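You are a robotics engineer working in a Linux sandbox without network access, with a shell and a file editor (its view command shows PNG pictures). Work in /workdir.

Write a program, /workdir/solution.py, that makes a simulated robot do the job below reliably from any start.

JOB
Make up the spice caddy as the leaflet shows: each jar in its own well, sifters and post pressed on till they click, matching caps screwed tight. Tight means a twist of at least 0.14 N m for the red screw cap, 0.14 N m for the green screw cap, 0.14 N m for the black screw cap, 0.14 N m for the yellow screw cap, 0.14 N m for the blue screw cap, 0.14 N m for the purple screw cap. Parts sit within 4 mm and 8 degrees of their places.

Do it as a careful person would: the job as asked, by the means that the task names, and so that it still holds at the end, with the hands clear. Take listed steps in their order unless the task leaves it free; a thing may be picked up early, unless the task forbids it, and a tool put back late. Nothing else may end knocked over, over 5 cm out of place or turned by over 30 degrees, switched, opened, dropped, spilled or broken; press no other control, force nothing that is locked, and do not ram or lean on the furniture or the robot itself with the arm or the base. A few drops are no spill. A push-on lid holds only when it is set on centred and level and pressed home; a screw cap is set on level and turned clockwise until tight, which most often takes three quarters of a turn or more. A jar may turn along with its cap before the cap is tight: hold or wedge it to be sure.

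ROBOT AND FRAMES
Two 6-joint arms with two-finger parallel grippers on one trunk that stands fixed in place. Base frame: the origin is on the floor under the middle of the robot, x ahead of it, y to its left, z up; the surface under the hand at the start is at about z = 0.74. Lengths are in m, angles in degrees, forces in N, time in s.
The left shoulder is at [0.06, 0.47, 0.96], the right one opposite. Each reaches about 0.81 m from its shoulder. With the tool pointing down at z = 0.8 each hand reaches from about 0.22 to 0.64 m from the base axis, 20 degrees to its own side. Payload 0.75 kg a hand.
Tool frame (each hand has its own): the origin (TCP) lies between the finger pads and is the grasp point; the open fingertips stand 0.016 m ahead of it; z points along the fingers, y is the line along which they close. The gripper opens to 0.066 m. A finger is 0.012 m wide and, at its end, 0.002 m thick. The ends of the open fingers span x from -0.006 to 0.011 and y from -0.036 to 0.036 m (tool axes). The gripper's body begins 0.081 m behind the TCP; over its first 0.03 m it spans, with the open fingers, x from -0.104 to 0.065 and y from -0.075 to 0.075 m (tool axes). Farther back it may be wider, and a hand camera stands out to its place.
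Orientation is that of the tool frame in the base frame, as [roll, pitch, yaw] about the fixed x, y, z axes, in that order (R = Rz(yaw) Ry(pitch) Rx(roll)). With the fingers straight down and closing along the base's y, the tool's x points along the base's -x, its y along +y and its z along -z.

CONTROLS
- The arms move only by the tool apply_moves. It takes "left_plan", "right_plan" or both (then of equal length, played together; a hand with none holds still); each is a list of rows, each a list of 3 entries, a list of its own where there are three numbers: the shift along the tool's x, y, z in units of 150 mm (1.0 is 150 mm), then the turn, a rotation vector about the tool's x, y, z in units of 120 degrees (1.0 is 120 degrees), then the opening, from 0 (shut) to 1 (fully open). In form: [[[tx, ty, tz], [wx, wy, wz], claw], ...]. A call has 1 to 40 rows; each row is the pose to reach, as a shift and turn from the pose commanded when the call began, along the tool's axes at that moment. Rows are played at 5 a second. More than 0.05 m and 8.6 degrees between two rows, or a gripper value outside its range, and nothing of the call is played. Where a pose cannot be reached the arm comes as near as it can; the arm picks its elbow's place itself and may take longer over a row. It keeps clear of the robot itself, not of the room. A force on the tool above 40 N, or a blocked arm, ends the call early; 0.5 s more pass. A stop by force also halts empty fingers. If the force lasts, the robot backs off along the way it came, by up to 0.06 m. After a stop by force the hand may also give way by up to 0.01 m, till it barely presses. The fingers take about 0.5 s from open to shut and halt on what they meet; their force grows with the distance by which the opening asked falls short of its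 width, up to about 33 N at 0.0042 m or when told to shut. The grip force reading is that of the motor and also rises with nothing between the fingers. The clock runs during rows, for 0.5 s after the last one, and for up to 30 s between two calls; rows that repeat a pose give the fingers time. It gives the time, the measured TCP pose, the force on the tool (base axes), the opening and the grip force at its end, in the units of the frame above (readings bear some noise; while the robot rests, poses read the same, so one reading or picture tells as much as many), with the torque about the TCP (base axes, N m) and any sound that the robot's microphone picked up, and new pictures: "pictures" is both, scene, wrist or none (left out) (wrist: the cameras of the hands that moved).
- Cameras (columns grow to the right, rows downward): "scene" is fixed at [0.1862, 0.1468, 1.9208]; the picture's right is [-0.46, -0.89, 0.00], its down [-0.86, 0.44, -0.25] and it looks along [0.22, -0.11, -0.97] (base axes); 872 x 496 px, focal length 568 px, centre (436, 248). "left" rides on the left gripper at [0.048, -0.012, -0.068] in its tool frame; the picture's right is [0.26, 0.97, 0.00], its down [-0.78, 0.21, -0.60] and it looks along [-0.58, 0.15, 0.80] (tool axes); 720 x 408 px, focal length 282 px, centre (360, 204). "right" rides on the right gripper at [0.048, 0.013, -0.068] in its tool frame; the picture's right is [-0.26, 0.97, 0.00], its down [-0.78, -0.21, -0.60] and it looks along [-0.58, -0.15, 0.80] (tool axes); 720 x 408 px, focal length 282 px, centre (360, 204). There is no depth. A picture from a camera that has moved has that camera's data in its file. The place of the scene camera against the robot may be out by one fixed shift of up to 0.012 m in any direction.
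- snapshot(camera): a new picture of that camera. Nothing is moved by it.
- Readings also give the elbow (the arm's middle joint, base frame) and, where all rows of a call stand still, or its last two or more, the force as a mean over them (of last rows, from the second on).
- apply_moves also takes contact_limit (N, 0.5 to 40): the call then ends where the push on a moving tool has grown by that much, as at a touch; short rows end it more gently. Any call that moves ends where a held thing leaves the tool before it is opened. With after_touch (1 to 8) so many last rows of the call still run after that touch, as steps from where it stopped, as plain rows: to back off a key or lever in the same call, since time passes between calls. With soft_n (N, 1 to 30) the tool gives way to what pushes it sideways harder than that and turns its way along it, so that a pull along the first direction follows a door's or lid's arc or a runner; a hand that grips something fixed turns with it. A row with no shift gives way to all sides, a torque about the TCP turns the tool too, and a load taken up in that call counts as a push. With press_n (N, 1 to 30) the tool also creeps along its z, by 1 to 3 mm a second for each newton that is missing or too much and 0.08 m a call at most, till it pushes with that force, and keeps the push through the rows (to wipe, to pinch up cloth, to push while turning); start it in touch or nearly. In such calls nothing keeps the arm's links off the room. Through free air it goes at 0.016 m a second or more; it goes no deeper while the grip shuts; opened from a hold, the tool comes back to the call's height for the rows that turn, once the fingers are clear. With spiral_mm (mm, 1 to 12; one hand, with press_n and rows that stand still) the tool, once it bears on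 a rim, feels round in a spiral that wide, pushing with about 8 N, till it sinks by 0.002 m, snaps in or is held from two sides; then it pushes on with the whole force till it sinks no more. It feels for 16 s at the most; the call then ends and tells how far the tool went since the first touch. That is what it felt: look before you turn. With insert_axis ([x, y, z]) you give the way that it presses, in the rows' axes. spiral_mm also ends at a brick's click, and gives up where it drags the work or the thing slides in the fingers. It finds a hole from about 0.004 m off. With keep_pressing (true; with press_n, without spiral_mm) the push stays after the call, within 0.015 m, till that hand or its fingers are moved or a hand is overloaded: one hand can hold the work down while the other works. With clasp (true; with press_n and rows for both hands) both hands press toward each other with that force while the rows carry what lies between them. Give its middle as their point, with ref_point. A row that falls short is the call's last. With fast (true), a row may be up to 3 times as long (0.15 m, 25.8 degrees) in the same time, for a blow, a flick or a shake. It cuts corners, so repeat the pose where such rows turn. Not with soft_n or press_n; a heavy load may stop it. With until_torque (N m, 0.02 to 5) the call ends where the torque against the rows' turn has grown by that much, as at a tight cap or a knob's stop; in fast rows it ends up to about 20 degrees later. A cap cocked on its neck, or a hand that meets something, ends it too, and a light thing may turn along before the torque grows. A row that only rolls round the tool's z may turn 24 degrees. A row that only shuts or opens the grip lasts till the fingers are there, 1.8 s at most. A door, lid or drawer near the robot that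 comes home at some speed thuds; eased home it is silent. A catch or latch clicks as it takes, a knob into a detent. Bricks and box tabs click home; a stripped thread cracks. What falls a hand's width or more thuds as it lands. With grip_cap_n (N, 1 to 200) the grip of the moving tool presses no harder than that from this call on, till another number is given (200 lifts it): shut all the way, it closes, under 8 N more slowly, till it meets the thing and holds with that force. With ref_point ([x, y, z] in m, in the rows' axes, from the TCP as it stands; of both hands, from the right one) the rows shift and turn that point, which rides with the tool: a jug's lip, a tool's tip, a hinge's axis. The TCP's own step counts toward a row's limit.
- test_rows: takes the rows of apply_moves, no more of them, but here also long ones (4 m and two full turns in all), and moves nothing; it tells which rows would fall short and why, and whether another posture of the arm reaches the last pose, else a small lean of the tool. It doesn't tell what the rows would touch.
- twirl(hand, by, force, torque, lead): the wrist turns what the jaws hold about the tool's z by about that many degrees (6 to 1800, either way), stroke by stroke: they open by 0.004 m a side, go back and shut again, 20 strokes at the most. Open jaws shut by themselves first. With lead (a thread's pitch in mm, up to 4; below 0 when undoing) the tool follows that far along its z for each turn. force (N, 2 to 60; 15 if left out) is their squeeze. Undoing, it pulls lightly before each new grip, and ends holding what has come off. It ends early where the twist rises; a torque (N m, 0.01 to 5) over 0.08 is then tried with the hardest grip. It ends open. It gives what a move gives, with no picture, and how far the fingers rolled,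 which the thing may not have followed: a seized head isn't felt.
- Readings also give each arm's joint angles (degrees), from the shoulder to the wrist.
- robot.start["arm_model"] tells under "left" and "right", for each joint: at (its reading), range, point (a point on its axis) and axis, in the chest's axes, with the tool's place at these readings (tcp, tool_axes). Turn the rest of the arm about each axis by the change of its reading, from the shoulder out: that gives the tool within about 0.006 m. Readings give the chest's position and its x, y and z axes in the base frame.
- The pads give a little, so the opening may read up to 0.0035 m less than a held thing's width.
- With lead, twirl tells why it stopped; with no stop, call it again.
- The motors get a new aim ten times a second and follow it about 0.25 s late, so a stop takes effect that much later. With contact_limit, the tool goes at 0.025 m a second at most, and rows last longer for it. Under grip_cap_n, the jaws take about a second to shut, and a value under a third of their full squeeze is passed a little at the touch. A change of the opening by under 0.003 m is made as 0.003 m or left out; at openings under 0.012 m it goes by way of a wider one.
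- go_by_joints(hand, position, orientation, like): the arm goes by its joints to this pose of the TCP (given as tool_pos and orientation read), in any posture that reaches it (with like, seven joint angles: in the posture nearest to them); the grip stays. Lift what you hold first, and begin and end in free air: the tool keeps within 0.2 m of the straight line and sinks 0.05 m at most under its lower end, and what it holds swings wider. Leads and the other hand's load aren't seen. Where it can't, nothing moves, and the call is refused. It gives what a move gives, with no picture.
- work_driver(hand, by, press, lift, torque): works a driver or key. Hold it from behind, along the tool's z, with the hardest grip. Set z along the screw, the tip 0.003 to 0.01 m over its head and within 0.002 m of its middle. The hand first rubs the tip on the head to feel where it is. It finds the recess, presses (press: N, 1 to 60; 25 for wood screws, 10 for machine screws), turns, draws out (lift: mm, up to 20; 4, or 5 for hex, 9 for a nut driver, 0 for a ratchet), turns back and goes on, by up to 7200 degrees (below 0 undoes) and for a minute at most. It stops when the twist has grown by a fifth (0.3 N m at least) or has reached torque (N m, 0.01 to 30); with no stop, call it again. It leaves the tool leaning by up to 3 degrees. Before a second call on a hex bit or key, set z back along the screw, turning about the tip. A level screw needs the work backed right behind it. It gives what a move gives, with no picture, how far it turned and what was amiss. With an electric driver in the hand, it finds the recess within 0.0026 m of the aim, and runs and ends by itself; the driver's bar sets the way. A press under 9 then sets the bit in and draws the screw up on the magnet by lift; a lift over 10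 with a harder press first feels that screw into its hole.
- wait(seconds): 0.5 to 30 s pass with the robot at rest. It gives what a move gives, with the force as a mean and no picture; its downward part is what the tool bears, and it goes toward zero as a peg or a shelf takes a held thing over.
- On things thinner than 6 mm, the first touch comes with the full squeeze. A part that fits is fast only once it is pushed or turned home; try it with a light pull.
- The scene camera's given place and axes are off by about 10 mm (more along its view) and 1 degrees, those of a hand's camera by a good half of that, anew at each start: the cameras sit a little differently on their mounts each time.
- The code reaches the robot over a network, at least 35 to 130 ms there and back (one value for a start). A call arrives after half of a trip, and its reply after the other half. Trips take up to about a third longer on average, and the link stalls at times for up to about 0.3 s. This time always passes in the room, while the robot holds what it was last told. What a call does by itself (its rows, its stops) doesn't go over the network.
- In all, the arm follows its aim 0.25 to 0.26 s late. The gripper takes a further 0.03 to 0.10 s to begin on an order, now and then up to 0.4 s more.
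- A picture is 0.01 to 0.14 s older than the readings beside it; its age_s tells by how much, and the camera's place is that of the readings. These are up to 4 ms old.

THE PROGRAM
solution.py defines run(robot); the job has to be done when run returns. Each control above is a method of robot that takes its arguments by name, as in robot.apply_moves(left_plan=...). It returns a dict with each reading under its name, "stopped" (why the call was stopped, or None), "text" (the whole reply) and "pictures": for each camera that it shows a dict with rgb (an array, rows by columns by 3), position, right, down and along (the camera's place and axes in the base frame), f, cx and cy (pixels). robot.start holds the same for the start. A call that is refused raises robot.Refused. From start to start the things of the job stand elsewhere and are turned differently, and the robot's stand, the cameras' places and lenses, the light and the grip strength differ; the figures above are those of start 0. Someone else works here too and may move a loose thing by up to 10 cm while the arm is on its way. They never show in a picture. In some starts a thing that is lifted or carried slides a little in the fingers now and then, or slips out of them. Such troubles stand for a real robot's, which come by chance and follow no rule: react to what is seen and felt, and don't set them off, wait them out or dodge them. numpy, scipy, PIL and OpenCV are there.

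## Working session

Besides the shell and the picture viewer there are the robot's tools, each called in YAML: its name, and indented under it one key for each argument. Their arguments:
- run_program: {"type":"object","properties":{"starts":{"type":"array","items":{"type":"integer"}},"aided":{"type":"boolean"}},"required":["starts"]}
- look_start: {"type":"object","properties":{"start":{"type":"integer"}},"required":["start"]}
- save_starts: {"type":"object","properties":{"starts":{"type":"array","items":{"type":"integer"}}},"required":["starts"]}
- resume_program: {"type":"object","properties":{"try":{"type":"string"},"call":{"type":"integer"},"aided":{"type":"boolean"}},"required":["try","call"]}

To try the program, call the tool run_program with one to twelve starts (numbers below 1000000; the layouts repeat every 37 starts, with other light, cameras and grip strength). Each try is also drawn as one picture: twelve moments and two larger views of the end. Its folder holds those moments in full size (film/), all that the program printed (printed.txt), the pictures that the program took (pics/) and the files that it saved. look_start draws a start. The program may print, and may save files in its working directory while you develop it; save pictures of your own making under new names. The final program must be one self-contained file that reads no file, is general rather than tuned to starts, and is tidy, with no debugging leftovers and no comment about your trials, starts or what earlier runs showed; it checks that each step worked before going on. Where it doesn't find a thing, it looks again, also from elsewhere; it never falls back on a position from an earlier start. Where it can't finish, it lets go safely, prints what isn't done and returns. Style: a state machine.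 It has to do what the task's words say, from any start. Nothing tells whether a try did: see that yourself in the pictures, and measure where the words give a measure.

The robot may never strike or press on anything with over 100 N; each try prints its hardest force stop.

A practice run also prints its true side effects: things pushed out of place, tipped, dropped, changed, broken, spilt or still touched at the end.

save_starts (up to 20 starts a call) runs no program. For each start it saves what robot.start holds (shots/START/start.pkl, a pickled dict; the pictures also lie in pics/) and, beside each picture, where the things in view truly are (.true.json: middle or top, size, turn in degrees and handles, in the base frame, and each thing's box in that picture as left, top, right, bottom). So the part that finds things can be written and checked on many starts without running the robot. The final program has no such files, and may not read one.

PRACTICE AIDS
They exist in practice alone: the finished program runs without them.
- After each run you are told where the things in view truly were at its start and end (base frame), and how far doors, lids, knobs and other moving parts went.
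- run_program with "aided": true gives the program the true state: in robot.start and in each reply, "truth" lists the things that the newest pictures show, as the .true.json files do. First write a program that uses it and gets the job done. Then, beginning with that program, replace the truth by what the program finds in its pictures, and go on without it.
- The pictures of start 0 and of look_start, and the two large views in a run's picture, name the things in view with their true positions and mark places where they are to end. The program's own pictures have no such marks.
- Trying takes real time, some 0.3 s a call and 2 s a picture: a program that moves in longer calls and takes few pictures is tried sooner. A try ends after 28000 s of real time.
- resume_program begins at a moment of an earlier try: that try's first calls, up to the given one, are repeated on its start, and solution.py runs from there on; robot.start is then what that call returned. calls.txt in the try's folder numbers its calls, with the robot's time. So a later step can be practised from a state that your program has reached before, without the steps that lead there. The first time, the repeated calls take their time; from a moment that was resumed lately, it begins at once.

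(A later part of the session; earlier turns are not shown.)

View /workdir/v/sheet.png

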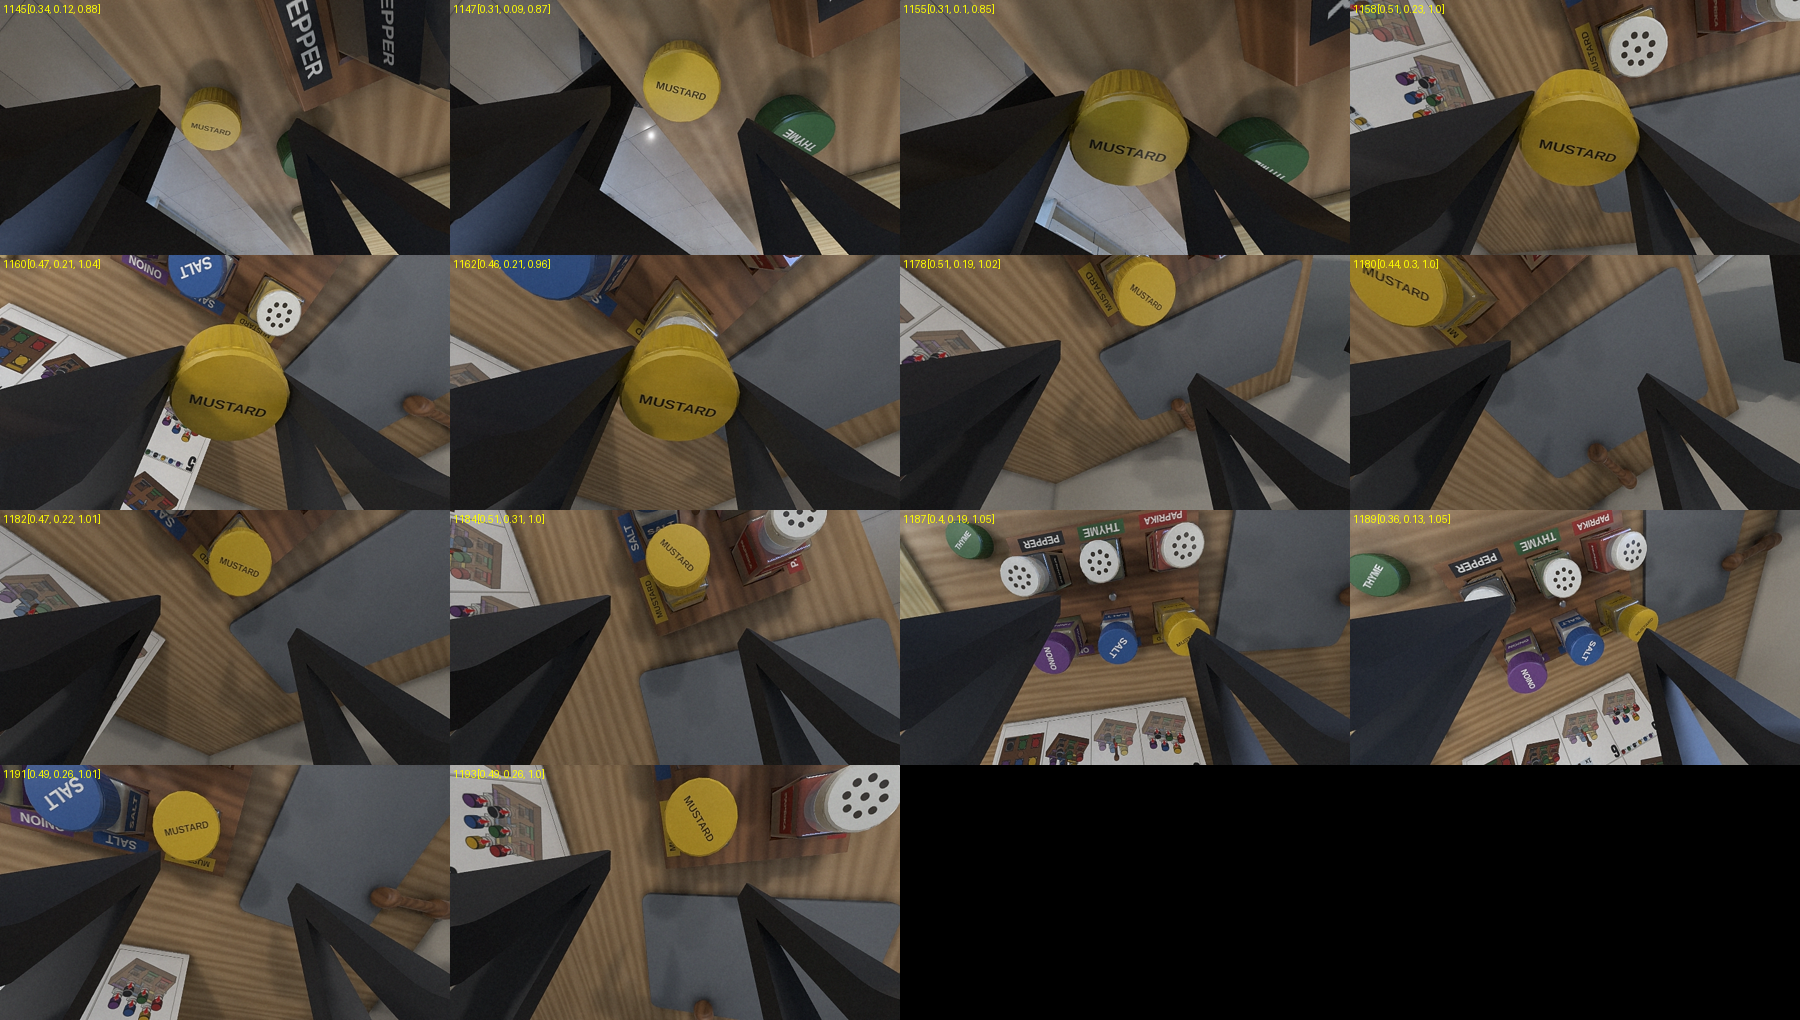

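```bash
cd /workdir && cat src/c_fit.py | grep -v '#D$'
```

```text
# ---------------------------------------------------------------- what the parts look like

# Type size of each spice's name, in mm.
TYPE_SIZE = {"caddy": dict(zip(SPICES, (13.17, 13.12, 9.85, 11.92, 13.46, 10.9))),
             "jar": dict(zip(SPICES, (8.95, 11.48, 5.94, 7.1, 8.35, 6.53))),
             "cap": dict(zip(SPICES, (9.25, 11.22, 6.27, 7.61, 8.78, 7.0)))}
LABEL_HEIGHT, LABEL_HALF, LABEL_OUT, CADDY_LABEL_ROW = 0.058, (0.0175, 0.012), 0.0224, 0.083
PROFILES = {"sifter": ((0, .0186), (.001, .0189), (.0108, .0189), (SIFTER_TOP, .0181)),
            "cap": ((0, .0226), (.001, .023), (.024, .023), (CAP_TOP, .0227)),
            "post": POST_PROFILE,
            "neck": ((JAR_BODY, .019), (.0955, .019), (.096, .0165), (JAR_TOP, .0165))}
HEIGHTS = {"caddy": CADDY_TOP, "jar": JAR_TOP, "sifter": SIFTER_TOP, "cap": CAP_TOP, "post": POST_TOP}


def print_at(origin, across, down, pitch):
    """The map from a stencil's (x, y, 1) to points of a part."""
    return np.c_[np.r_[across, 0] * pitch, np.r_[down, 0] * pitch, np.r_[origin, 1]]


@lru_cache(None)
def prints_of(kind, name):
    """The words on a part and their places; a part without a name is known by its outline alone."""
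    flat = (1, 0, 0), (0, -1, 0)
    if kind == "caddy":
        return [(spice, print_at((well[0], np.sign(well[1]) * CADDY_LABEL_ROW, CADDY_TOP), *flat,
                                 TYPE_SIZE[kind][spice] / 2e4)) for spice, well in WELLS.items()]
    if not name:
        return []
    if kind == "jar":
        front = print_at((0, -LABEL_OUT, LABEL_HEIGHT), (1, 0, 0), -UP, TYPE_SIZE[kind][name] / 2e4)
        return [(name, frame(turn(2, k * np.pi / 2)) @ front) for k in range(4)]
    if kind == "cap":
        return [(name, print_at(UP * (CAP_TOP + 0.0007), *flat, TYPE_SIZE[kind][name] / 2e4))]
    return [(DOTS, print_at(UP * (SIFTER_TOP + 0.0005), *flat, 0.001))]


def label_outline(eye):
    """Points and tangents along the borders of those of a jar's labels that face the eye."""
    along = np.linspace(-0.8, 0.8, 7)
    spots = np.r_[grid(along, (-1, 1)), grid((-1, 1), along[::2])] * LABEL_HALF
    points = np.c_[spots[:, 0], np.full(len(spots), -LABEL_OUT), spots[:, 1] + LABEL_HEIGHT]
    tangents = np.eye(3)[[0] * 14 + [2] * 8]
    faces = turn(2, np.arange(4) * np.pi / 2)
    faces = faces[(unit(eye - faces @ (0, -LABEL_OUT, LABEL_HEIGHT)) * faces[:, :, 1]).sum(1) < -0.25]
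    return [(v @ faces.transpose(0, 2, 1)).reshape(-1, 3) for v in (points, tangents)]


def turned_outline(profile, eye):
    """Points and tangents of the visible contour of a part that is round about its z."""
    (z, r), domed = np.array(profile).T, profile is POST_PROFILE
    bearing, distance = np.arctan2(eye[1], eye[0]), np.hypot(eye[0], eye[1]) + 1e-9
    run = np.r_[0, np.cumsum(np.hypot(np.diff(z), np.diff(r)))]
    heights = np.interp(np.arange(0.002, run[-1] - 0.001, 0.004), run, z)
    radii, slopes = np.interp(heights, z, r), (np.diff(r) / np.diff(z))[np.searchsorted(z, heights) - 1]
    grazing = (radii + slopes * (eye[2] - heights)) / distance
    side = abs(grazing) < 0.98
    points, tangents = [], []
    for sign in (1, -1):
        out = turn(2, bearing + sign * np.arccos(grazing[side]))[:, :, 0]
        points.append(out * radii[side, None] + UP * heights[side, None])
        tangents.append(out * slopes[side, None] + UP)
    around = turn(2, np.arange(32) * np.pi / 16)
    rings = np.zeros((32, len(z)), bool)
    rings[:, 0], rings[:, -1] = True, not domed
    facing = (around[:, :2, 0] @ eye[:2])[:, None] > r[1:] + np.diff(r) / np.diff(z) * (eye[2] - z[1:])
    rings[:, 1:-1] = np.diff(facing, axis=1) & domed
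    rings[:, 1] |= domed and distance < 0.4 * eye[2]
    at, k = rings.nonzero()
    points.append(around[at, :, 0] * r[k, None] + UP * z[k, None])
    tangents.append(around[at, :, 1])
    points, tangents = np.concatenate(points), np.concatenate(tangents)
    rays = points[:, None] + unit(eye - points)[:, None] * np.geomspace(0.002, 0.16, 24)[:, None]
    inside = norm(rays[..., :2], axis=2) < np.interp(rays[..., 2], z, r, 0, 0) - 0.0001
    return points[~inside.any(1)], tangents[~inside.any(1)]


def outline_of(kind, eye):
    """Points and tangents of those edges of a part that show clearly from the eye."""
    points, tangents = turned_outline(PROFILES["neck" if kind == "jar" else kind], eye)
    beyond = unit(points[:, :2]) @ unit(eye[:2]) < 0.3
    if kind == "jar":
        return [np.r_[a, b[beyond & (points[:, 2] > 0.09)]] for a, b in zip(label_outline(eye), (points, tangents))]
    clear = beyond | (points[:, 2] < SIFTER_TOP) | (kind != "sifter") | (eye[2] < SIFTER_TOP)
    return points[clear], tangents[clear]


@lru_cache(None)
def hull_of(kind):
    """Points spread over a part's surface."""
    if kind == "caddy":
        points = grid(np.linspace(-1, 1, 17), np.linspace(-1, 1, 13), (0.15, 1))
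        return points[abs(points[:, :2]).max(1) == 1] * np.r_[CADDY_HALF, CADDY_TOP]
    if kind == "leaflet":
        return grid((0,), (-1.05, 1.05), (0, 2)) * (0, *LEAFLET_HALF[::-1]) @ turn(1, LEAFLET_LEAN).T
    if kind == "jar":
        body = grid((-1, 0, 1), (-1, 0, 1), np.linspace(0, 1, 4)) * (JAR_HALF, JAR_HALF, JAR_BODY)
        return np.r_[body, hull_of("neck")]
    z, r = np.array(PROFILES[kind]).T
    heights = np.linspace(z[0], z[-1], 2 + int((z[-1] - z[0]) / 0.012))
    around = turn(2, np.arange(12) * np.pi / 6)[:, :, 0]
    return np.concatenate([around * np.interp(h, z, r) + UP * h for h in heights])


def centre_of(kind, pose):
    return carry(pose, UP * HEIGHTS[kind] / 2)


def end_for_end(kind, pose):
    """A pose, and the same with the part the other way round."""
    return np.array([pose, pose @ frame(turn(0, np.pi), UP * HEIGHTS[kind])])


def on_its_side(kind):
    """The pose of a part that lies on the origin, its top toward -x."""
    return frame(turn(1, -np.pi / 2), UP * hull_of(kind)[:, 0].max()) @ shift(z=-HEIGHTS[kind] / 2)


def floor_of(kind, pose):
    """The height of a part's lowest point above the table."""
    return carry(pose, hull_of(kind))[..., 2].min(-1) - TABLE


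# ---------------------------------------------------------------- views and pose fitting

FINGER_SECTIONS = ((0.016, -0.004, 0.008, 0.003), (0.0, -0.012, 0.012, 0.010),
                   (-0.02, -0.02, 0.02, 0.02), (-0.04, -0.026, 0.024, 0.03),
                   (-0.055, -0.03, 0.027, 0.034), (-0.08, -0.03, 0.027, 0.036))
EDGE_WEIGHT, GLOSS_WITHIN, GLOSS_GAIN = 0.35, 0.098, 0.3
LINEAR = np.float32((np.arange(256) / 255) ** 2.2)


class View:
    """A hand camera's picture, with the arm's readings at the time."""

    def __init__(self, arm, picture):
        self.arm, self.read, self.width = arm, arm.read, arm.width
        self.rgb = np.ascontiguousarray(picture["rgb"], np.uint8)
        self.lens = np.array([[picture["f"], 0, picture["cx"] - 0.5],
                              [0, picture["f"], picture["cy"] - 0.5], [0, 0, 1]])
        self.grey = LINEAR[self.rgb] @ np.float32([0.3, 0.45, 0.25])
        self.words = self.dots = None
        self.place()

    def place(self):
        """Works out where the camera was, and which pixels the fingers leave free."""
        self.tool = self.arm.tool_at(self.read)
        self.camera = self.tool @ self.arm.mount
        self.free = np.zeros(self.grey.shape, np.uint8)
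        self.free[2:-2, 2:-2] = 1
        for sign in (1, -1):
            self.mask([(x, sign * (self.width / 2 + y), z) for z, *xs, thick in FINGER_SECTIONS
                       for x in xs for y in (0, 1.3 * thick)])

    def mask(self, points):
        """Leaves out what is hidden behind the hull of points that ride with the tool."""
        cv2.fillConvexPoly(self.free, cv2.convexHull(np.int32(self.project(inv(self.arm.mount), points))), 0)

    def project(self, in_camera, points):
        points = carry(in_camera, points)
        return points[..., :2] / np.maximum(points[..., 2:], 0.004) * self.lens[0, 0] + self.lens[:2, 2]

    def rays(self, pixels):
        return np.c_[pixels, np.ones(len(pixels))] @ (self.camera[:3, :3] @ inv(self.lens)).T

    def shows(self, pixels):
        x, y = np.int32(np.clip(pixels, 0, np.array(self.free.shape[::-1]) - 1)).T
        return self.free[y, x] > 0


class Evidence:
    """Demands on a part's pose from one view: each point is to project onto a line."""

    def __init__(self, view, pose):
        self.view, self.in_camera, self.rows = view, inv(view.camera) @ pose, np.zeros((0, 8))
        self.prints = self.prints_due = self.edges = self.edges_due = 0

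    def add(self, points, normals, pixels, weight, turned=False):
        """Points of a turned contour stay where they are when the part spins."""
        each = np.ones(len(points))
        rows = np.c_[points, normals, (normals * pixels).sum(1), weight * each, turned * each]
        self.rows = np.r_[self.rows, rows]

    @property
    def telling(self):
        return self.prints > 0.3 or self.edges > max(12, 0.5 * self.edges_due)

    def of_prints(self):
        self.rows = self.rows[self.rows[:, 6] > EDGE_WEIGHT]
        return self

    def linearised(self, in_camera):
        """Weighted misses, and their change with a twist of the part in the camera's frame."""
        points, normals, lines, weights, turned = np.split(self.rows, (3, 5, 6, 7), axis=1)
        points = np.where(turned, points @ turn(2, yaw_of(inv(self.in_camera) @ in_camera)), points)
        misses = (normals * self.view.project(in_camera, points)).sum(1) - lines[:, 0]
        p = carry(in_camera, points)
        scale = self.view.lens[0, 0] / np.maximum(p[:, 2:], 0.004)
        pull = np.c_[normals, -(normals * p[:, :2]).sum(1) / p[:, 2]] * scale
        weights = weights / np.hypot(0.25, 0.00015 * scale)
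        return misses * weights[:, 0], np.c_[np.cross(p, pull), pull] * weights


def match_print(found, name, layout, reach):
    """Looks for a print within reach (px) of its place, if it faces the camera and is large enough."""
    plane = found.in_camera[:3] @ layout
    if plane[2, 2] < 0.03 or unit(np.cross(plane[:, 0], plane[:, 1])) @ unit(plane[:, 2]) < 0.2:
        return
    homography = found.view.lens @ plane
    ends = mapped(homography, [(0, 0), (1, 0), (0, 1)])
    stretch = norm(inv((ends[1:] - ends[0]).T), axis=1)
    if stretch[0] < (1.6 if name == DOTS else 4) and stretch[1] < (1.6 if name == DOTS else 5):
        margin = np.int32(np.clip(stretch * reach, 3, 40))
        (match_dots if name == DOTS else match_word)(found, name, layout, homography, margin)


def match_word(found, name, layout, homography, margin):
    """Measures where each half of a word is, as it is seen or else with its shading evened out."""
    view, half = found.view, stencil(name)[1]
    part = half - (half[0] // 2, 0)
    spots = [s for s in (part - half, half - part)
             if view.shows(mapped(homography, s + grid((-.9, 0, .9), (-.9, .9)) * part)).all()]
    if not spots:
        return
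    found.prints_due += len(spots) / 2
    model = as_seen(name, homography)
    pairs = [(cut_out(view.grey, homography @ slide(*spot), part + margin), cut_out(model, slide(*half + spot), part))
             for spot in spots]
    maps = [cv2.matchTemplate(window, piece, cv2.TM_CCOEFF_NORMED) for window, piece in pairs]
    for k, (window, piece) in enumerate(pairs):
        if maps[k].max() < 0.8:
            evened = window / ground_of(window, name), piece - ground_of(piece, name)
            maps[k] = max(maps[k], cv2.matchTemplate(*evened, cv2.TM_CCOEFF_NORMED), key=np.max)
    score, common = peak_of(sum(cv2.dilate(m, None) + m for m in maps) / (2 * len(maps)))
    corner = np.maximum(np.int32(np.round(common)) - 3, 0)
    for spot, scores in zip(spots, maps):
        best, at = peak_of(scores[corner[1]:corner[1] + 7, corner[0]:corner[0] + 7])
        if min(score, best) > 0.62:
            pixel = mapped(homography, spot + corner + at - margin)
            found.add([(layout @ np.r_[spot, 1])[:3]] * 2, np.eye(2), np.array([pixel] * 2), 1.0)
            found.prints += min(1.0, (best - 0.55) / 0.3) / 2


def match_dots(found, name, layout, homography, margin):
    """Measures where each of the sifter's holes is, however it is spun."""
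    view, margin = found.view, margin.max()
    if not view.shows(mapped(homography, DOT_SPOTS * 1.25)).all():
        return
    found.prints_due += 1
    tries = []
    for spin in turn(2, DOT_SPINS):
        window = dark_spots(cut_out(view.grey, homography @ spin, stencil(name)[1] + margin))
        model = dark_spots(as_seen(name, homography @ spin))
        score, at = peak_of(cv2.matchTemplate(window, model, cv2.TM_CCOEFF_NORMED))
        tries.append((score, mapped(spin, DOT_SPOTS + at - margin)))
    score, spots = max(tries, key=by_cost)
    if score < 0.6:
        return
    cells = grid(np.arange(-6, 7), np.arange(-6, 7)) / 2
    for _ in range(3):
        patches = cv2.remap(view.grey, np.float32(mapped(homography, spots[:, None] + cells)), None, cv2.INTER_LINEAR)
        dark = np.maximum(0, 0.9 * np.percentile(patches, 70, 1)[:, None] - patches) * (norm(cells, axis=1) < 2.95)
        spots = spots + dark @ cells / (dark.sum(1)[:, None] + 1e-9)
    spin = turn(2, np.angle(np.vdot(DOT_SPOTS @ (1, 1j), spots @ (1, 1j))))
    points = np.c_[DOT_SPOTS, np.ones(9)] @ (layout[:3] @ spin).T
    found.add(np.repeat(points, 2, 0), np.tile(np.eye(2), (9, 1)), np.repeat(mapped(homography, spots), 2, 0), 1.5)
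    found.prints += min(1.0, (score - 0.5) / 0.3)


def colour_steps(colour):
    """How sharply the colour changes along each search line; hue counts more than shade."""
    change = (colour[:, 4:] - colour[:, :-4]) / (colour.mean(1, keepdims=True) + 0.02)
    return norm(change - 0.5 * change.mean(2, keepdims=True), axis=2)


def redness_steps(colour):
    """How sharply each search line leaves the post's red wood, going outward."""
    redness = cv2.GaussianBlur(np.log((colour[..., 0] + 0.002) / (colour[..., 1] + 0.002)), (7, 1), 1.3)
    wood = np.clip((redness - np.percentile(redness, 75) + 0.3) / 0.2, 0, 1)
    drop = np.maximum(redness[:, :-4] - redness[:, 4:], 0) * np.pad(wood, ((0, 0), (2, 0)), "edge")[:, :-6]
    return 0.25 * np.log1p(drop / 0.1)


def match_edges(found, kind, reach):
    view, in_camera = found.view, found.in_camera
    points, tangents = outline_of(kind, inv(in_camera)[:3, 3])
    pixels = view.project(in_camera, points)
    along = unit(view.project(in_camera, points + 1e-4 * tangents) - pixels)
    outward = pixels - view.project(in_camera, UP * np.clip(points, 0.012, HEIGHTS[kind] - 0.012))
    normals = along[:, ::-1] * (1, -1)
    normals[(normals * outward).sum(1) < 0] *= -1
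    seen = view.shows(pixels + 4 * normals) & view.shows(pixels - 4 * normals)
    if not seen.any():
        return
    points, pixels, along, normals = points[seen], pixels[seen], along[seen], normals[seen]
    steps = np.arange(-reach - 2, reach + 2.1, 0.5)
    line = pixels[:, None] + normals[:, None] * steps[:, None]
    colour = sum(LINEAR[cv2.remap(view.rgb, np.float32(line + along[:, None] * aside), None,
                                  cv2.INTER_LINEAR, borderMode=cv2.BORDER_REPLICATE)]
                 for aside in (-1.5, -0.5, 0.5, 1.5)) / 4
    strength, steps = colour_steps(colour), steps[2:-2]
    if kind == "post":
        glossy = carry(in_camera, points)[:, 2:] < GLOSS_WITHIN
        strength = np.where(glossy, GLOSS_GAIN * np.log1p(strength / 0.3),
                            redness_steps(colour) + 0.1 * np.log1p(strength / 0.1))
    peaks = (strength[:, 1:-1] >= strength[:, 2:]) & (strength[:, 1:-1] > strength[:, :-2])
    best = 1 + (peaks * strength[:, 1:-1] * np.exp(-0.5 * (steps[1:-1] / reach) ** 2)).argmax(1)
    before, top, after = (strength[np.arange(len(best)), best + k] for k in (-1, 0, 1))
    good = peaks.any(1) & (top > 0.09)
    offsets = steps[best] + 0.25 * (before - after) / np.minimum(before + after - 2 * top, -1e-6)
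    found.add(points[good], normals[good], (pixels + normals * offsets[:, None])[good], EDGE_WEIGHT,
              kind != "jar" or points[good, 2] > JAR_BODY)
    close = abs(offsets) < max(1.2, 0.0006 * view.lens[0, 0] / max(centre_of(kind, in_camera)[2], 0.05))
    found.edges += (np.minimum(1, top / 0.2) * good * close).sum()
    found.edges_due += len(good)


def evidence_of(view, kind, name, pose, reach):
    """Looks for a part's prints and outline within reach (mm) of where the pose puts them."""
    found = Evidence(view, pose)
    if kind != "caddy" and not view.shows(view.project(found.in_camera, hull_of(kind))).any():
        return found
    depth = max(centre_of(kind, found.in_camera)[2], 0.12 if kind == "caddy" else 0.07)
    pixels = max(2, round(reach * 0.001 * view.lens[0, 0] / depth))
    for word, layout in prints_of(kind, name):
        match_print(found, word, layout, pixels)
    if kind != "caddy" and (not name or (reach <= 4 and (found.prints or not found.prints_due))):
        match_edges(found, kind, pixels)
    return found


def adjoint(pose):
    rotation = pose[:3, :3]
    return np.block([[rotation, np.zeros((3, 3))], [np.cross(pose[:3, 3], rotation.T).T, rotation]])


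# How far a pose may be from its prior: three turns (rad) and three shifts (m).
LOOSE = np.array([0.15, 0.15, 0.3, 0.02, 0.02, 0.02])
FLAT = np.array([1e-4, 1e-4, 0.3, 0.02, 0.02, 1e-5])
RESTING = np.array([0.02, 0.02, 0.2, 0.01, 0.01, 0.0015])
HELD = np.array([0.02, 0.15, 0.06, 0.004, 0.001, 0.004])


def solve_pose(evidence, pose, prior, axes, spread, slack=1.0):
    """The pose that suits the evidence and lies within spread of the prior in the frame axes."""
    evidence = [e for e in evidence if len(e.rows)]
    for _ in range(3):
        lhs = np.diag(spread ** -2.0)
        rhs = -lhs @ to_twist(inv(axes) @ pose @ inv(prior) @ axes)
        for e in evidence:
            misses, slopes = e.linearised(inv(e.view.camera) @ pose)
            slopes = slopes @ adjoint(inv(e.view.camera) @ axes)
            trusted = slopes.T / (1 + (misses / (1.5 * slack)) ** 2)
            lhs, rhs = lhs + trusted @ slopes, rhs - trusted @ misses
        pose = axes @ from_twist(np.linalg.solve(lhs, rhs)) @ inv(axes) @ pose
    return pose


class Fit:
    """A part's pose, refined against some views, and how well they bear it out."""

    def __init__(self, views, kind, name, prior, reaches=(5, 3, 2), spread=LOOSE, axes=None):
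        if axes is None:
            axes = frame(origin=centre_of(kind, prior))
        self.kind, self.name, self.pose = kind, name, prior
        for reach in reaches:
            self.evidence = [evidence_of(v, kind, name, self.pose, reach) for v in views]
            self.pose = solve_pose(self.evidence, self.pose, prior, axes, spread, reach / 2)
        self.prints, self.prints_due, self.edges, self.edges_due = np.sum(
            [(0, 0, 0, 0)] + [(e.prints, e.prints_due, e.edges, e.edges_due) for e in self.evidence], 0)
        self.witnesses, self.moved = sum(e.telling for e in self.evidence), norm((self.pose - prior)[:3, 3])
        self.outline = self.edges / (self.edges_due + 5)
        self.support = self.prints + (self.edges - 0.3 * self.edges_due) / 20


def best_fit(views, part, priors, reach, spread, axes=None):
    """The fit from that one of several priors which the views bear out best."""
    fits = [Fit(views, part.kind, part.name, prior, (reach, min(reach, 4), 2, 2), spread, axes) for prior in priors]
    return max(fits, key=by_support)


def calibrate(arms, poses, sightings):
    """Adjusts the arms' errors and the parts' poses together; the first pose is the caddy's.

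    sightings holds pairs of an index into poses and the evidence of one view.
    """
    size = len(ERROR_SPREAD)
    first = {arm: size * i for i, arm in enumerate(arms)}
    spread = np.r_[np.tile(ERROR_SPREAD, len(arms)), FLAT * 10, np.tile(LOOSE, len(poses) - 1)]
    for slack in (30, 8, 3, 1.5, 1.5):
        lhs, rhs, cameras = np.diag(spread ** -2.0), np.zeros(len(spread)), {}
        rhs[:size * len(arms)] = np.concatenate([-arm.errors / ERROR_SPREAD ** 2 for arm in arms])
        for index, e in sightings:
            arm = e.view.arm
            if e.view not in cameras:
                camera = arm.camera_at(e.view.read, arm.errors)
                cameras[e.view] = camera, np.transpose(
                    [to_twist(inv(arm.camera_at(e.view.read, arm.errors + step)) @ camera) * 1e5
                     for step in np.eye(size) * 1e-5])
            camera, by_errors = cameras[e.view]
            misses, slopes = e.linearised(inv(camera) @ poses[index])
            slopes = slopes @ np.c_[by_errors, adjoint(inv(camera) @ frame(origin=poses[index][:3, 3]))]
            trusted = slopes.T / (1 + (misses / slack) ** 2)
            at = np.r_[first[arm] + np.arange(size), size * len(arms) + 6 * index + np.arange(6)]
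            lhs[np.ix_(at, at)] += trusted @ slopes
            rhs[at] -= trusted @ misses
        step = np.linalg.solve(lhs, rhs)
        for arm in arms:
            arm.errors = arm.errors + step[first[arm]:first[arm] + size]
        poses = [frame(from_rotvec(v[:3]) @ pose[:3, :3], pose[:3, 3] + v[3:])
                 for pose, v in zip(poses, step[size * len(arms):].reshape(-1, 6))]
    return poses
```

```bash
cd /workdir && cat src/d_find.py | grep -v '#D$'; sed -n 1736,1860p solution.py; sed -n 1903,1956p solution.py
```

```text
# ---------------------------------------------------------------- finding parts

def word_poses(view, kind, name, homography, level):
    """Poses of a part that put its print where a word is seen, given the print's direction that runs level."""
    layout = next(layout for word, layout in prints_of(kind, name) if word == name)[:3] @ turn(2, level)
    homography, pitch, reach = homography @ turn(2, level), norm(layout[:, 0]), 0.6 * stencil(name)[1][0]
    rays = view.rays(mapped(homography, [(-reach, 0), (reach, 0)]))
    if rays[:, 2].max() > -0.1:
        return []
    first, last = rays / -rays[:, 2:]
    middle = view.camera[:3, 3] + (first + last) * reach * pitch / norm(last - first)
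    across, slopes = unit(last - first), rad(np.arange(-45, 136, 3))[:, None]
    downs = np.cos(slopes) * np.cross(across, UP) - np.sin(slopes) * UP
    pixels = view.project(inv(view.camera), np.r_[[middle], middle + downs * pitch])
    miss = norm(pixels[1:] - pixels[0] - homography[:2, 1], axis=1) / norm(homography[:2, 1])
    likely = (miss < 0.35) & (miss <= np.roll(miss, 1)) & (miss < np.roll(miss, -1))
    if kind != "jar":
        likely &= slopes[:, 0] < rad(50)
    a, b = unit(layout[:, :2].T)
    on_part = inv(frame(np.c_[a, b, np.cross(a, b)], layout[:, 2]))
    return [frame(np.c_[across, down, np.cross(across, down)], middle) @ on_part for down in downs[likely]]


def explained(view, pixel, parts):
    """Whether a print of one of the parts lies at this pixel."""
    spots = [(p.pose @ layout)[:3, 2] for p in parts for _, layout in prints_of(p.kind, p.name)]
    return bool(spots) and norm(view.project(inv(view.camera), spots) - pixel, axis=1).min() < 7


def level_map(view, middle, pitch, half):
    """The map from a level grid round a point to the picture, and which cells are seen well."""
    layout = print_at(middle, (1, 0, 0), (0, 1, 0), pitch)
    homography = view.lens @ inv(view.camera)[:3] @ layout
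    x, y, z = middle - view.camera[:3, 3]
    x, y = x + pitch * np.arange(-half[0], half[0] + 1), y + pitch * np.arange(-half[1], half[1] + 1)[:, None]
    ahead = x * view.camera[0, 2] + y * view.camera[1, 2] + z * view.camera[2, 2] > 0
    return homography, ahead & (x * x + y * y < 3 * z * z) & (cut_out(view.free * 255, homography, half) > 250)


def peaks_in(scores, least, apart):
    """Rows and columns of the local maxima above least, the best first."""
    tops = np.argwhere((scores > least) & (scores >= cv2.dilate(scores, np.ones((apart, apart)))))
    return tops[np.argsort(-scores[tuple(tops.T)])]


def sifter_guesses(view):
    """(score, pixel, pose) for each dark spot that eight others surround evenly, at whatever slant."""
    shade = np.log(cv2.GaussianBlur(view.grey, (3, 3), 0.5) + 0.004)
    dark = cv2.morphologyEx(shade, cv2.MORPH_BLACKHAT, np.ones((13, 13)))
    cores = np.uint8(dark > np.maximum(0.35, 0.5 * cv2.dilate(dark, np.ones((5, 5)))))
    _, _, stats, spots = cv2.connectedComponentsWithStats(cores, connectivity=4)
    spots, guesses = spots[(stats[:, 4] > 2) & (stats[:, 2:4].max(1) < 24)], []
    for middle in spots if len(spots) > 8 else ():
        ring = (spots - middle)[np.argsort(norm(spots - middle, axis=1))[1:9]]
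        round_ring = ring @ np.linalg.cholesky(inv(ring.T @ ring / 4 + 0.01 * np.eye(2))) @ (1, -1j)
        order = np.argsort(np.angle(round_ring))
        score = abs(np.fft.fft(round_ring[order])[1]) / 8
        if score > 0.99:
            holes = np.c_[DOT_SPOTS / 1000, np.full(9, SIFTER_TOP)]
            _, turns, origins, _ = cv2.solvePnPGeneric(holes, np.r_[[middle], middle + ring[order]], view.lens, None,
                                                       flags=cv2.SOLVEPNP_IPPE)
            poses = [view.camera @ from_twist(np.r_[spin, origin].ravel()) for spin, origin in zip(turns, origins)]
            guesses += [(pose[2, 2] + ring.std() / 10, middle, pose) for pose in poses if np.isfinite(pose).all()]
    return guesses


def guesses_in(view, kind, name):
    """(score, pixel, pose) for each place in a view where the part's print seems to be."""
    if kind == "sifter":
        view.dots = sifter_guesses(view) if view.dots is None else view.dots
        return view.dots
    view.words = read_words(view.grey) if view.words is None else view.words
    return [(score - (level > 0), homography[:2, 2], pose)
            for score, word, homography in view.words if word == name or kind == "caddy"
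            for level in rad(range(0, 360, 360 if kind == "caddy" else 45))
            for pose in word_poses(view, kind, word, homography, level)]


def credible(fit, outline=0.56):
    """Whether the fit is that of a real part which rests on something."""
    return (fit.witnesses >= 2 and fit.outline > outline and (fit.prints > 0.7 or not fit.name)
            and -0.005 < floor_of(fit.kind, fit.pose) < 0.135)


def find_caddy(view):
    """The fit of the caddy to one view, or None."""
    for _, _, pose in guesses_in(view, "caddy", ""):
        fit = Fit([view], "caddy", "", pose, (25, 10, 3))
        if fit.prints > 2.4:
            return fit
    return None


def find_by_print(views, kind, name, others):
    """The best supported fit of a jar, cap or sifter that is none of the other parts."""
    guesses = sorted(((score, view, pixel, pose) for view in views
                      for score, pixel, pose in guesses_in(view, kind, name)), key=lambda g: -g[0])
    fits, tried = [], 0
    for _, view, pixel, pose in guesses:
        if not -0.03 < floor_of(kind, pose) < 0.14 or explained(view, pixel, others + fits):
            continue
        fit = Fit([view], kind, name, pose, (4, 3))
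        if fit.prints > 0.4:
            tried += 1
            fit = Fit(views, kind, name, fit.pose, (14, 6, 3, 2))
            apart = [norm(centre_of(kind, fit.pose) - centre_of(p.kind, p.pose)) for p in others]
            if credible(fit) and min(apart, default=1) > 0.02:
                fits.append(fit)
        if tried > 12 or (fits and kind == "sifter"):
            break
    return max(fits, key=by_support, default=None)


MAP_MIDDLE, MAP_PITCH, MAP_HALF = np.array([0.52, 0.1]), 0.004, (100, 180)


def table_map(views, height, parts, edges=None):
    """Log colours of a level plane: the median of the views, without the parts and cut to the table."""
    layers = []
    for view in views:
        homography, seen = level_map(view, np.r_[MAP_MIDDLE, TABLE + height], MAP_PITCH, MAP_HALF)
        covered = np.zeros_like(view.free)
        for part in parts:
            pixels = view.project(inv(view.camera) @ part.pose, hull_of(part.kind))
            cv2.fillConvexPoly(covered, cv2.convexHull(np.int32(pixels)), 255)
        layer = np.minimum(cut_out(cv2.blur(view.rgb, (3, 3)), homography, MAP_HALF), 254)
        layer[~seen | (cut_out(covered, homography, MAP_HALF) > 0)] = 255
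        layers.append(layer)
    layers = np.sort(layers, 0)
    count = (layers < 255).sum(0, keepdims=True)
    colours = np.take_along_axis(layers, np.maximum(count - 1, 0) // 2, 0)[0]
    blank = count[0, :, :, 0] == 0
    if edges:
        y, x = (np.indices(blank.shape).T * MAP_PITCH + (MAP_MIDDLE - np.multiply(MAP_HALF, MAP_PITCH))[::-1]).T
        blank |= (x < edges[0]) | (y > edges[1] + 0.01) | (y < edges[1] - TABLE_WIDTH + 0.02)
    colours[blank] = np.median(colours[~blank], 0)
    return np.log(np.float32(colours) + 3)


def best_places(image, yaws, score_of, count, apart):
    """The (score, pose on the table) at which score_of peaks on the table map, turned by each yaw."""
    half, maps = (max(MAP_HALF),) * 2, []
    for yaw in yaws:
        to_map = slide(*MAP_HALF) @ turn(2, yaw)
        turned = cv2.warpAffine(image, (to_map @ slide(-half[0], -half[1]))[:2], (2 * half[0] + 1,) * 2,
                                flags=cv2.INTER_LINEAR | cv2.WARP_INVERSE_MAP, borderMode=cv2.BORDER_REPLICATE)
        maps.append(cut_out(score_of(turned), slide(*half) @ turn(2, -yaw), MAP_HALF))
    best, which = np.max(maps, 0), np.argmax(maps, 0)
    return [(best[row, column],
             frame(turn(2, yaws[which[row, column]]),
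                   np.r_[MAP_MIDDLE + (np.array([column, row]) - MAP_HALF) * MAP_PITCH, TABLE]))
            for row, column in peaks_in(best, 0, apart)[:count]]


def patch(image, x, y, size_x, size_y):
    """At each cell, the mean over a rectangle whose middle lies (x, y) m away."""
    x, y, size_x, size_y = np.int32(np.round(np.array([x, y, size_x, size_y]) / MAP_PITCH))
    return np.roll(cv2.blur(image, (size_x | 1, size_y | 1)), (-y, -x), (0, 1))


def find_table_edges(views, parts):
    """The x of the table's front edge and the y of the wall at its left, which its right edge tells too."""
    colours = table_map(views, 0, parts)
    wood = colours[..., 0] - colours[..., 2]
    ahead, leftward = np.median(np.diff(wood[70:290], axis=1), 0), np.median(np.diff(wood[:, 50:150], axis=0), 1)
    edges = []
    for axis, low, high, steps in ((0, 0.13, 0.38, ahead),
                                   (1, 0.56, 0.81, np.roll(leftward, round(TABLE_WIDTH / MAP_PITCH)) - leftward)):
        places = MAP_MIDDLE[axis] + (np.arange(len(steps)) + 0.5 - MAP_HALF[axis]) * MAP_PITCH
        steps = np.maximum(steps, 1e-6) * ((places > low) & (places < high))
        top = np.convolve(steps, (1, 1, 1), "same").argmax()
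        edges.append(np.average(places[top - 1:top + 2], weights=steps[top - 1:top + 2]))
    return edges


def find_pads(colours):
    """The poses of the mat and the board, which the parts may lie on."""
    def framed(image):
        sides = [patch(image, *(out * (PAD_HALF + 0.005)), *size) - patch(image, *(out * (PAD_HALF - 0.005)), *size)
                 for out in np.r_[np.eye(2), -np.eye(2)] for size in [(1 - abs(out)) * PAD_HALF * 1.8]]
        return sum(np.sqrt(norm(side, axis=2)) for side in sides) / 4
    hues = colours - 0.6 * colours.mean(2, keepdims=True)
    return [pose for score, pose in best_places(hues, rad(np.arange(-21, 22, 1.5)), framed, 2, 111) if score > 0.3]


def find_leaflet(colours):
    """The pose of the middle of the leaflet's lower edge."""
    def pale_behind(image):
        return patch(image, 0.005, 0, 0, 2 * LEAFLET_HALF[1]) - patch(image, -0.005, 0, 0, 2 * LEAFLET_HALF[1])
    places = best_places(colours[..., 2] - 0.7 * colours[..., 0], rad(np.arange(-21, 22, 1.5)), pale_behind, 30, 21)
    return next((pose for _, pose in places if 0.6 < pose[0, 3] < 0.88 and -0.2 < pose[1, 3] < 0.25), None)


def fit_post(views, guesses):
    """The best fit of the post from some guesses, each taken either way round."""
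    for reaches in ((10, 8, 6, 4, 3), (6, 4, 3, 2)):
        best = max((Fit(views, "post", "", pose, reaches) for guess in guesses for pose in end_for_end("post", guess)),
                   key=by_support)
        guesses = [best.pose @ shift(z=along) for along in (-0.005, 0.005)]
    return best


def find_post(views, others, edges):
    """The best supported fit of the post, found as a lying dumbbell or a raised knob, redder than the table."""
    def dumbbell(image):
        inside = (patch(image, 0, 0, 0.09, 0.012) + patch(image, 0.058, 0, 0.026, 0.026)
                  + patch(image, -0.058, 0, 0.026, 0.026))
        around = sum(patch(image, 0, 0.022 * side, 0.09, 0.008) + patch(image, 0.088 * side, 0, 0.02, 0.026)
                     for side in (1, -1))
        return inside / 3 - around / 4

    def knob(image):
        return patch(image, 0, 0, 0.022, 0.022) - patch(image, 0, 0, 0.08, 0.08)

    lying = [frame(turn(1, np.pi / 2), UP * 0.02) @ shift(z=along - POST_TOP / 2) for along in (-0.014, 0, 0.014)]
    stances = (0.022, range(0, 180, 5), dumbbell, lying), (0.133, [0], knob, [shift(z=PAD / 2)])
    for height, yaws, shape, guesses in stances:
        colours = table_map(views, height, others, edges)
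        redness = colours[..., 0] - colours[..., 1]
        redness = np.clip((redness - np.median(redness) - 0.03) / 0.1, 0, 1)
        for _, place in best_places(redness, rad(yaws), shape, 3, 9):
            near = sorted(views, key=lambda v: norm(carry(v.camera, UP * 0.15) - place[:3, 3]))[:10]
            best = fit_post(near, place @ guesses)
            if credible(best):
                return best
    return None


def find_tumbled(views, kind, room):
    """The fit of a sifter's or cap's outline, flat or on edge, at a spot that stands out from the table."""
    def blob(image):
        return patch(image, 0, 0, size, size) - patch(image, 0, 0, 0.08, 0.08)

    size, others = {"sifter": 0.028, "cap": 0.044}[kind], room.things()
    colours = table_map(views, 0.026, others, (room.front, room.wall))
    colours -= cv2.medianBlur(np.uint8(colours * 45), 25) / 45
    oddness = np.minimum(norm(colours - 0.8 * colours.mean(2, keepdims=True), axis=2), 0.6)
    on_edge = frame(turn(2, rad(range(0, 180, 20)))) @ on_its_side(kind)
    flat = frame(origin=grid(*[np.linspace(-0.012, 0.012, 5)] * 2, (0,)))
    for _, place in best_places(oddness, [0], blob, 12, 11):
        place[2, 3] = room.ground(place[:3, 3])
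        rough = max((Fit(views, kind, "", pose, (12, 9, 6, 4), FLAT) for pose in place @ on_edge), key=by_support)
        best = best_fit(views, Part(kind), [rough.pose, *place @ flat], 4, RESTING)
        apart = [distance_to(p.kind, centre_of(kind, inv(p.pose) @ best.pose)) for p in others]
        if credible(best, 0.7) and min(apart) > 0.003:
            return best
    return None
                parts.append(part)
    return parts


# ---------------------------------------------------------------- looking around

MOST_VIEWS = 60
CADDY_STRAYS = (0.4, 0.4, 1.0, 0.2, 0.2, 0.03)
SLIPS = (((-8, -4, 0, 4, 8), (0,), (0, .004, .008)),
         ((0,), (0,), (.012, .015, .018, .021, .024)),
         ((-24, -12, 0, 12, 24), (-.006, 0, .006), (-.004, .004, .012, .02)))


def glances(points):
    """Points to be seen, each from four sides: the points and the directions to see them from."""
    sides = unit(turn(2, np.arange(4) * np.pi / 2 + np.pi / 4)[:, :, 0] + UP * 0.9)
    return np.repeat(points, 4, 0), np.tile(sides, (len(points), 1))


def features_of(part):
    """The points that tell a part's pose, and the directions to see them from."""
    if part.kind == "jar":
        faces = spun(part.pose, 4)
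        points = np.r_[grid((-.016, 0, .016), (-LABEL_OUT,), (LABEL_HEIGHT,)), grid((-.014, .014), (.01,), (JAR_TOP,))]
        return carry(faces, points).reshape(-1, 3), np.repeat(unit(1.1 * UP - faces[:, :3, 1]), len(points), 0)
    if part.kind == "caddy":
        points, sides = glances(np.array([(part.pose @ layout)[:3, 2] for _, layout in prints_of("caddy", "")]))
    else:
        points, sides = glances(carry(part.pose, hull_of(part.kind)[::5]))
    return points, unit(sides + 0.7 * UP)


def sight_of(view, cameras, points, sides, free):
    """How well cameras like the view's, at these poses, would show each point from its side."""
    pixels = np.int32(np.clip(view.project(inv(cameras), points), 0, np.array(free.shape[::-1]) - 1))
    rays = cameras[:, None, :3, 3] - points
    distance = norm(rays, axis=2)
    facing = np.maximum(0, (rays * sides).sum(2) / distance)
    return free[pixels[..., 1], pixels[..., 0]] * facing ** 4 * np.minimum(1, 0.18 / distance) ** 3


def vantages(room, arm, targets, seen, lowest, near, haste):
    """Postures from which the arm's camera adds most to what the seen views show of the targets."""
    (points, sides), chance, count, load = targets, room.chance, 2500, load_of(arm)
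    shown = sum((sight_of(v, v.camera[None], points, sides, v.free)[0] for v in seen), np.zeros(len(points)))
    wanted, free = np.exp(-3 * (shown - shown.min())), cv2.erode(arm.last_view.free, np.ones((21, 21)))
    picked = chance.choice(len(points), count, p=wanted / wanted.sum())
    ways = unit(sides[picked] + chance.normal(0, 0.35, (count, 3)))
    eyes = points[picked] + ways * chance.uniform(0.14, 0.3, (count, 1))
    rotations = pointing(*chance.uniform((-np.pi, 0, -np.pi), (np.pi, rad(40), np.pi), (count, 3)).T)
    poses = frame(rotations, eyes - rotations @ arm.mount[:3, 3])
    poses[:, 2, 3] = np.maximum(poses[:, 2, 3], lowest)
    joints = arm.joints_for(poses)
    joints = joints[(joint_room(joints) > rad(6)) & (abs(joints[:, 3]) < rad(70))][:500]
    gains = sight_of(arm.last_view, arm.tool_at(joints) @ arm.mount, points, sides, free) @ wanted
    joints = joints[np.argsort(-gains / (1 + haste * abs(joints - near).max(1)))][:150]
    return joints[room.clearance(arm, joints, WIDEST, load=load) > 0.025][:4]


def slips_of(arm, pitches, shifts, depths):
    """How the held part may sit in the tool after a slip."""
    spin, cant = rad({"cap": (10, 0), "jar": (0, 7)}.get(arm.held.kind, (0, 0)))
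    return [frame(turn(1, pitch) @ turn(0, k * cant), (x, 0, z)) @ arm.in_hand @ frame(turn(2, k * spin))
            for pitch, x, z, k in grid(rad(pitches), shifts, depths, (-1, 0, 1) if spin or cant else (0,))]


def borne_out(fit):
    """Whether the views show the part where the fit has it."""
    if fit.kind == "caddy":
        return fit.prints > (1.4 if fit.moved < 0.005 else 2.4)
    prints = fit.prints / fit.prints_due if fit.prints_due else 0.5
    return (fit.edges + 2.3) / (fit.edges_due + 5) + 0.35 * prints > 0.69


class Scout:
    """Moves the arms about the room and keeps what is known of it up to date."""

    def __init__(self, room, arms):
        self.room, self.arms, self.at_work = room, arms, set(arms)
        self.views, self.sightings, self.caddy_astray = [], [], False

    def unseen(self):
        return [p for p in self.room.loose if p.pose is None and all(arm.held is not p for arm in self.arms)]

    def missing(self):
        return [p for p in self.unseen() if not p.given_up]

    def lowest(self):
        """How low a hand may cross the table."""
        lost = [p for p in self.unseen() if p.last_seen is not None]
        return max([(TALLEST + 0.12) * self.caddy_astray]
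                   + [TABLE + PAD + min(HEIGHTS[p.kind] + 0.05, 0.175) for p in self.unseen()]
                   + [min(p.last_seen[2] + HEIGHTS[p.kind] / 2 + 0.04, 0.99) for p in lost])

    def park(self, arm):
        if arm in self.at_work:
            rest = frame(pointing(0), arm.shoulder * (1, 0.93, 1) + (0.24, 0, 0.07))
            self.follow_route(arm, arm.joints_for(rest))
            self.at_work.remove(arm)

    def follow_route(self, arm, joints):
        path = route(self.room, arm, joints, self.lowest())
        if path is None:
            raise Trouble("there is no clear way")
        arm.follow(path)
        arm.resync()

    def travel(self, arm, joints):
        """Takes an arm to a posture, the other one being out of its way."""
        for other in self.arms:
            if other is not arm:
                self.park(other)
        self.at_work.add(arm)
        self.follow_route(arm, joints)

    def look(self, arm, targets, seen, near=None, haste=0.15):
        """A new view that adds to the seen ones."""
        for joints in vantages(self.room, arm, targets, seen, self.lowest(), arm.read if near is None else near, haste):
            if route(self.room, arm, joints, self.lowest()) is not None:
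                self.travel(arm, joints)
                break
        view = arm.view()
        if arm.held:
            view.mask(load_of(arm))
        return view
        fit = post in self.missing() and find_post(self.views, room.things(), (room.front, room.wall))
        if fit:
            post.pose = room.settled("post", fit.pose)

    def find_tumbled(self, arm, part):
        """Follows up an outline like the part's; an end that is seen to be without a print is the open one."""
        room, views = self.room, []
        fit = find_tumbled(self.views[-8:], part.kind, room)
        if fit:
            part.pose = fit.pose
            try:
                for _ in range(6):
                    views.append(self.look(arm, features_of(part), views))
            finally:
                part.pose = None
            priors = spun(end_for_end(part.kind, fit.pose), 36 if part.kind == "cap" else 1)
            fit = best_fit(views, part, priors, 3, RESTING)
            if fit.witnesses > 1 and borne_out(fit):
                part.pose = room.settled(part.kind, fit.pose)

    def map_room(self):
        """Calibrates on all the parts found so far and maps the table; gives whether pads and leaflet showed."""
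        room, sightings = self.room, []
        parts = [p for p in room.things() if prints_of(p.kind, p.name)]
        fits = [Fit(self.views, p.kind, p.name, p.pose, spread=FLAT if p is room.caddy else LOOSE) for p in parts]
        for index, fit in enumerate(fits):
            sightings += [(index, e.of_prints()) for e in fit.evidence if e.prints > 0.3]
        for part, pose in zip(parts, calibrate(self.arms, [fit.pose for fit in fits], sightings)):
            part.pose = pose
        for view in self.views:
            view.place()
        room.front, room.wall = edges = find_table_edges(self.views, parts)
        colours = table_map(self.views, PAD, parts, edges)
        room.pads, leaflet = [Part("pad", pose=pose) for pose in find_pads(colours)], find_leaflet(colours)
        if leaflet is not None:
            room.leaflet.pose = leaflet
        for part in parts[1:]:
            part.pose = room.settled(part.kind, part.pose)
        return leaflet is not None and len(room.pads) == 2

    def update(self, part, views, spread=RESTING):
        """Refines a part's pose if the views show it about where it was; gives the fit, else None."""
        prior = levelled(part.pose) if part.kind in TOPS and tilt_of(part.pose) < 8 else part.pose
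        fit = best_fit(views, part, [prior], 9, spread)
        if not borne_out(fit):
            fit = best_fit(views, part, spun(prior, 36 if part.kind == "cap" else 1), 20, spread)
        if not borne_out(fit):
            return None
        if part.kind == "caddy":
            self.room.move_caddy(fit.pose)
        part.pose = fit.pose
        return fit

    def measure(self, arm, part, views, near, spread):
```

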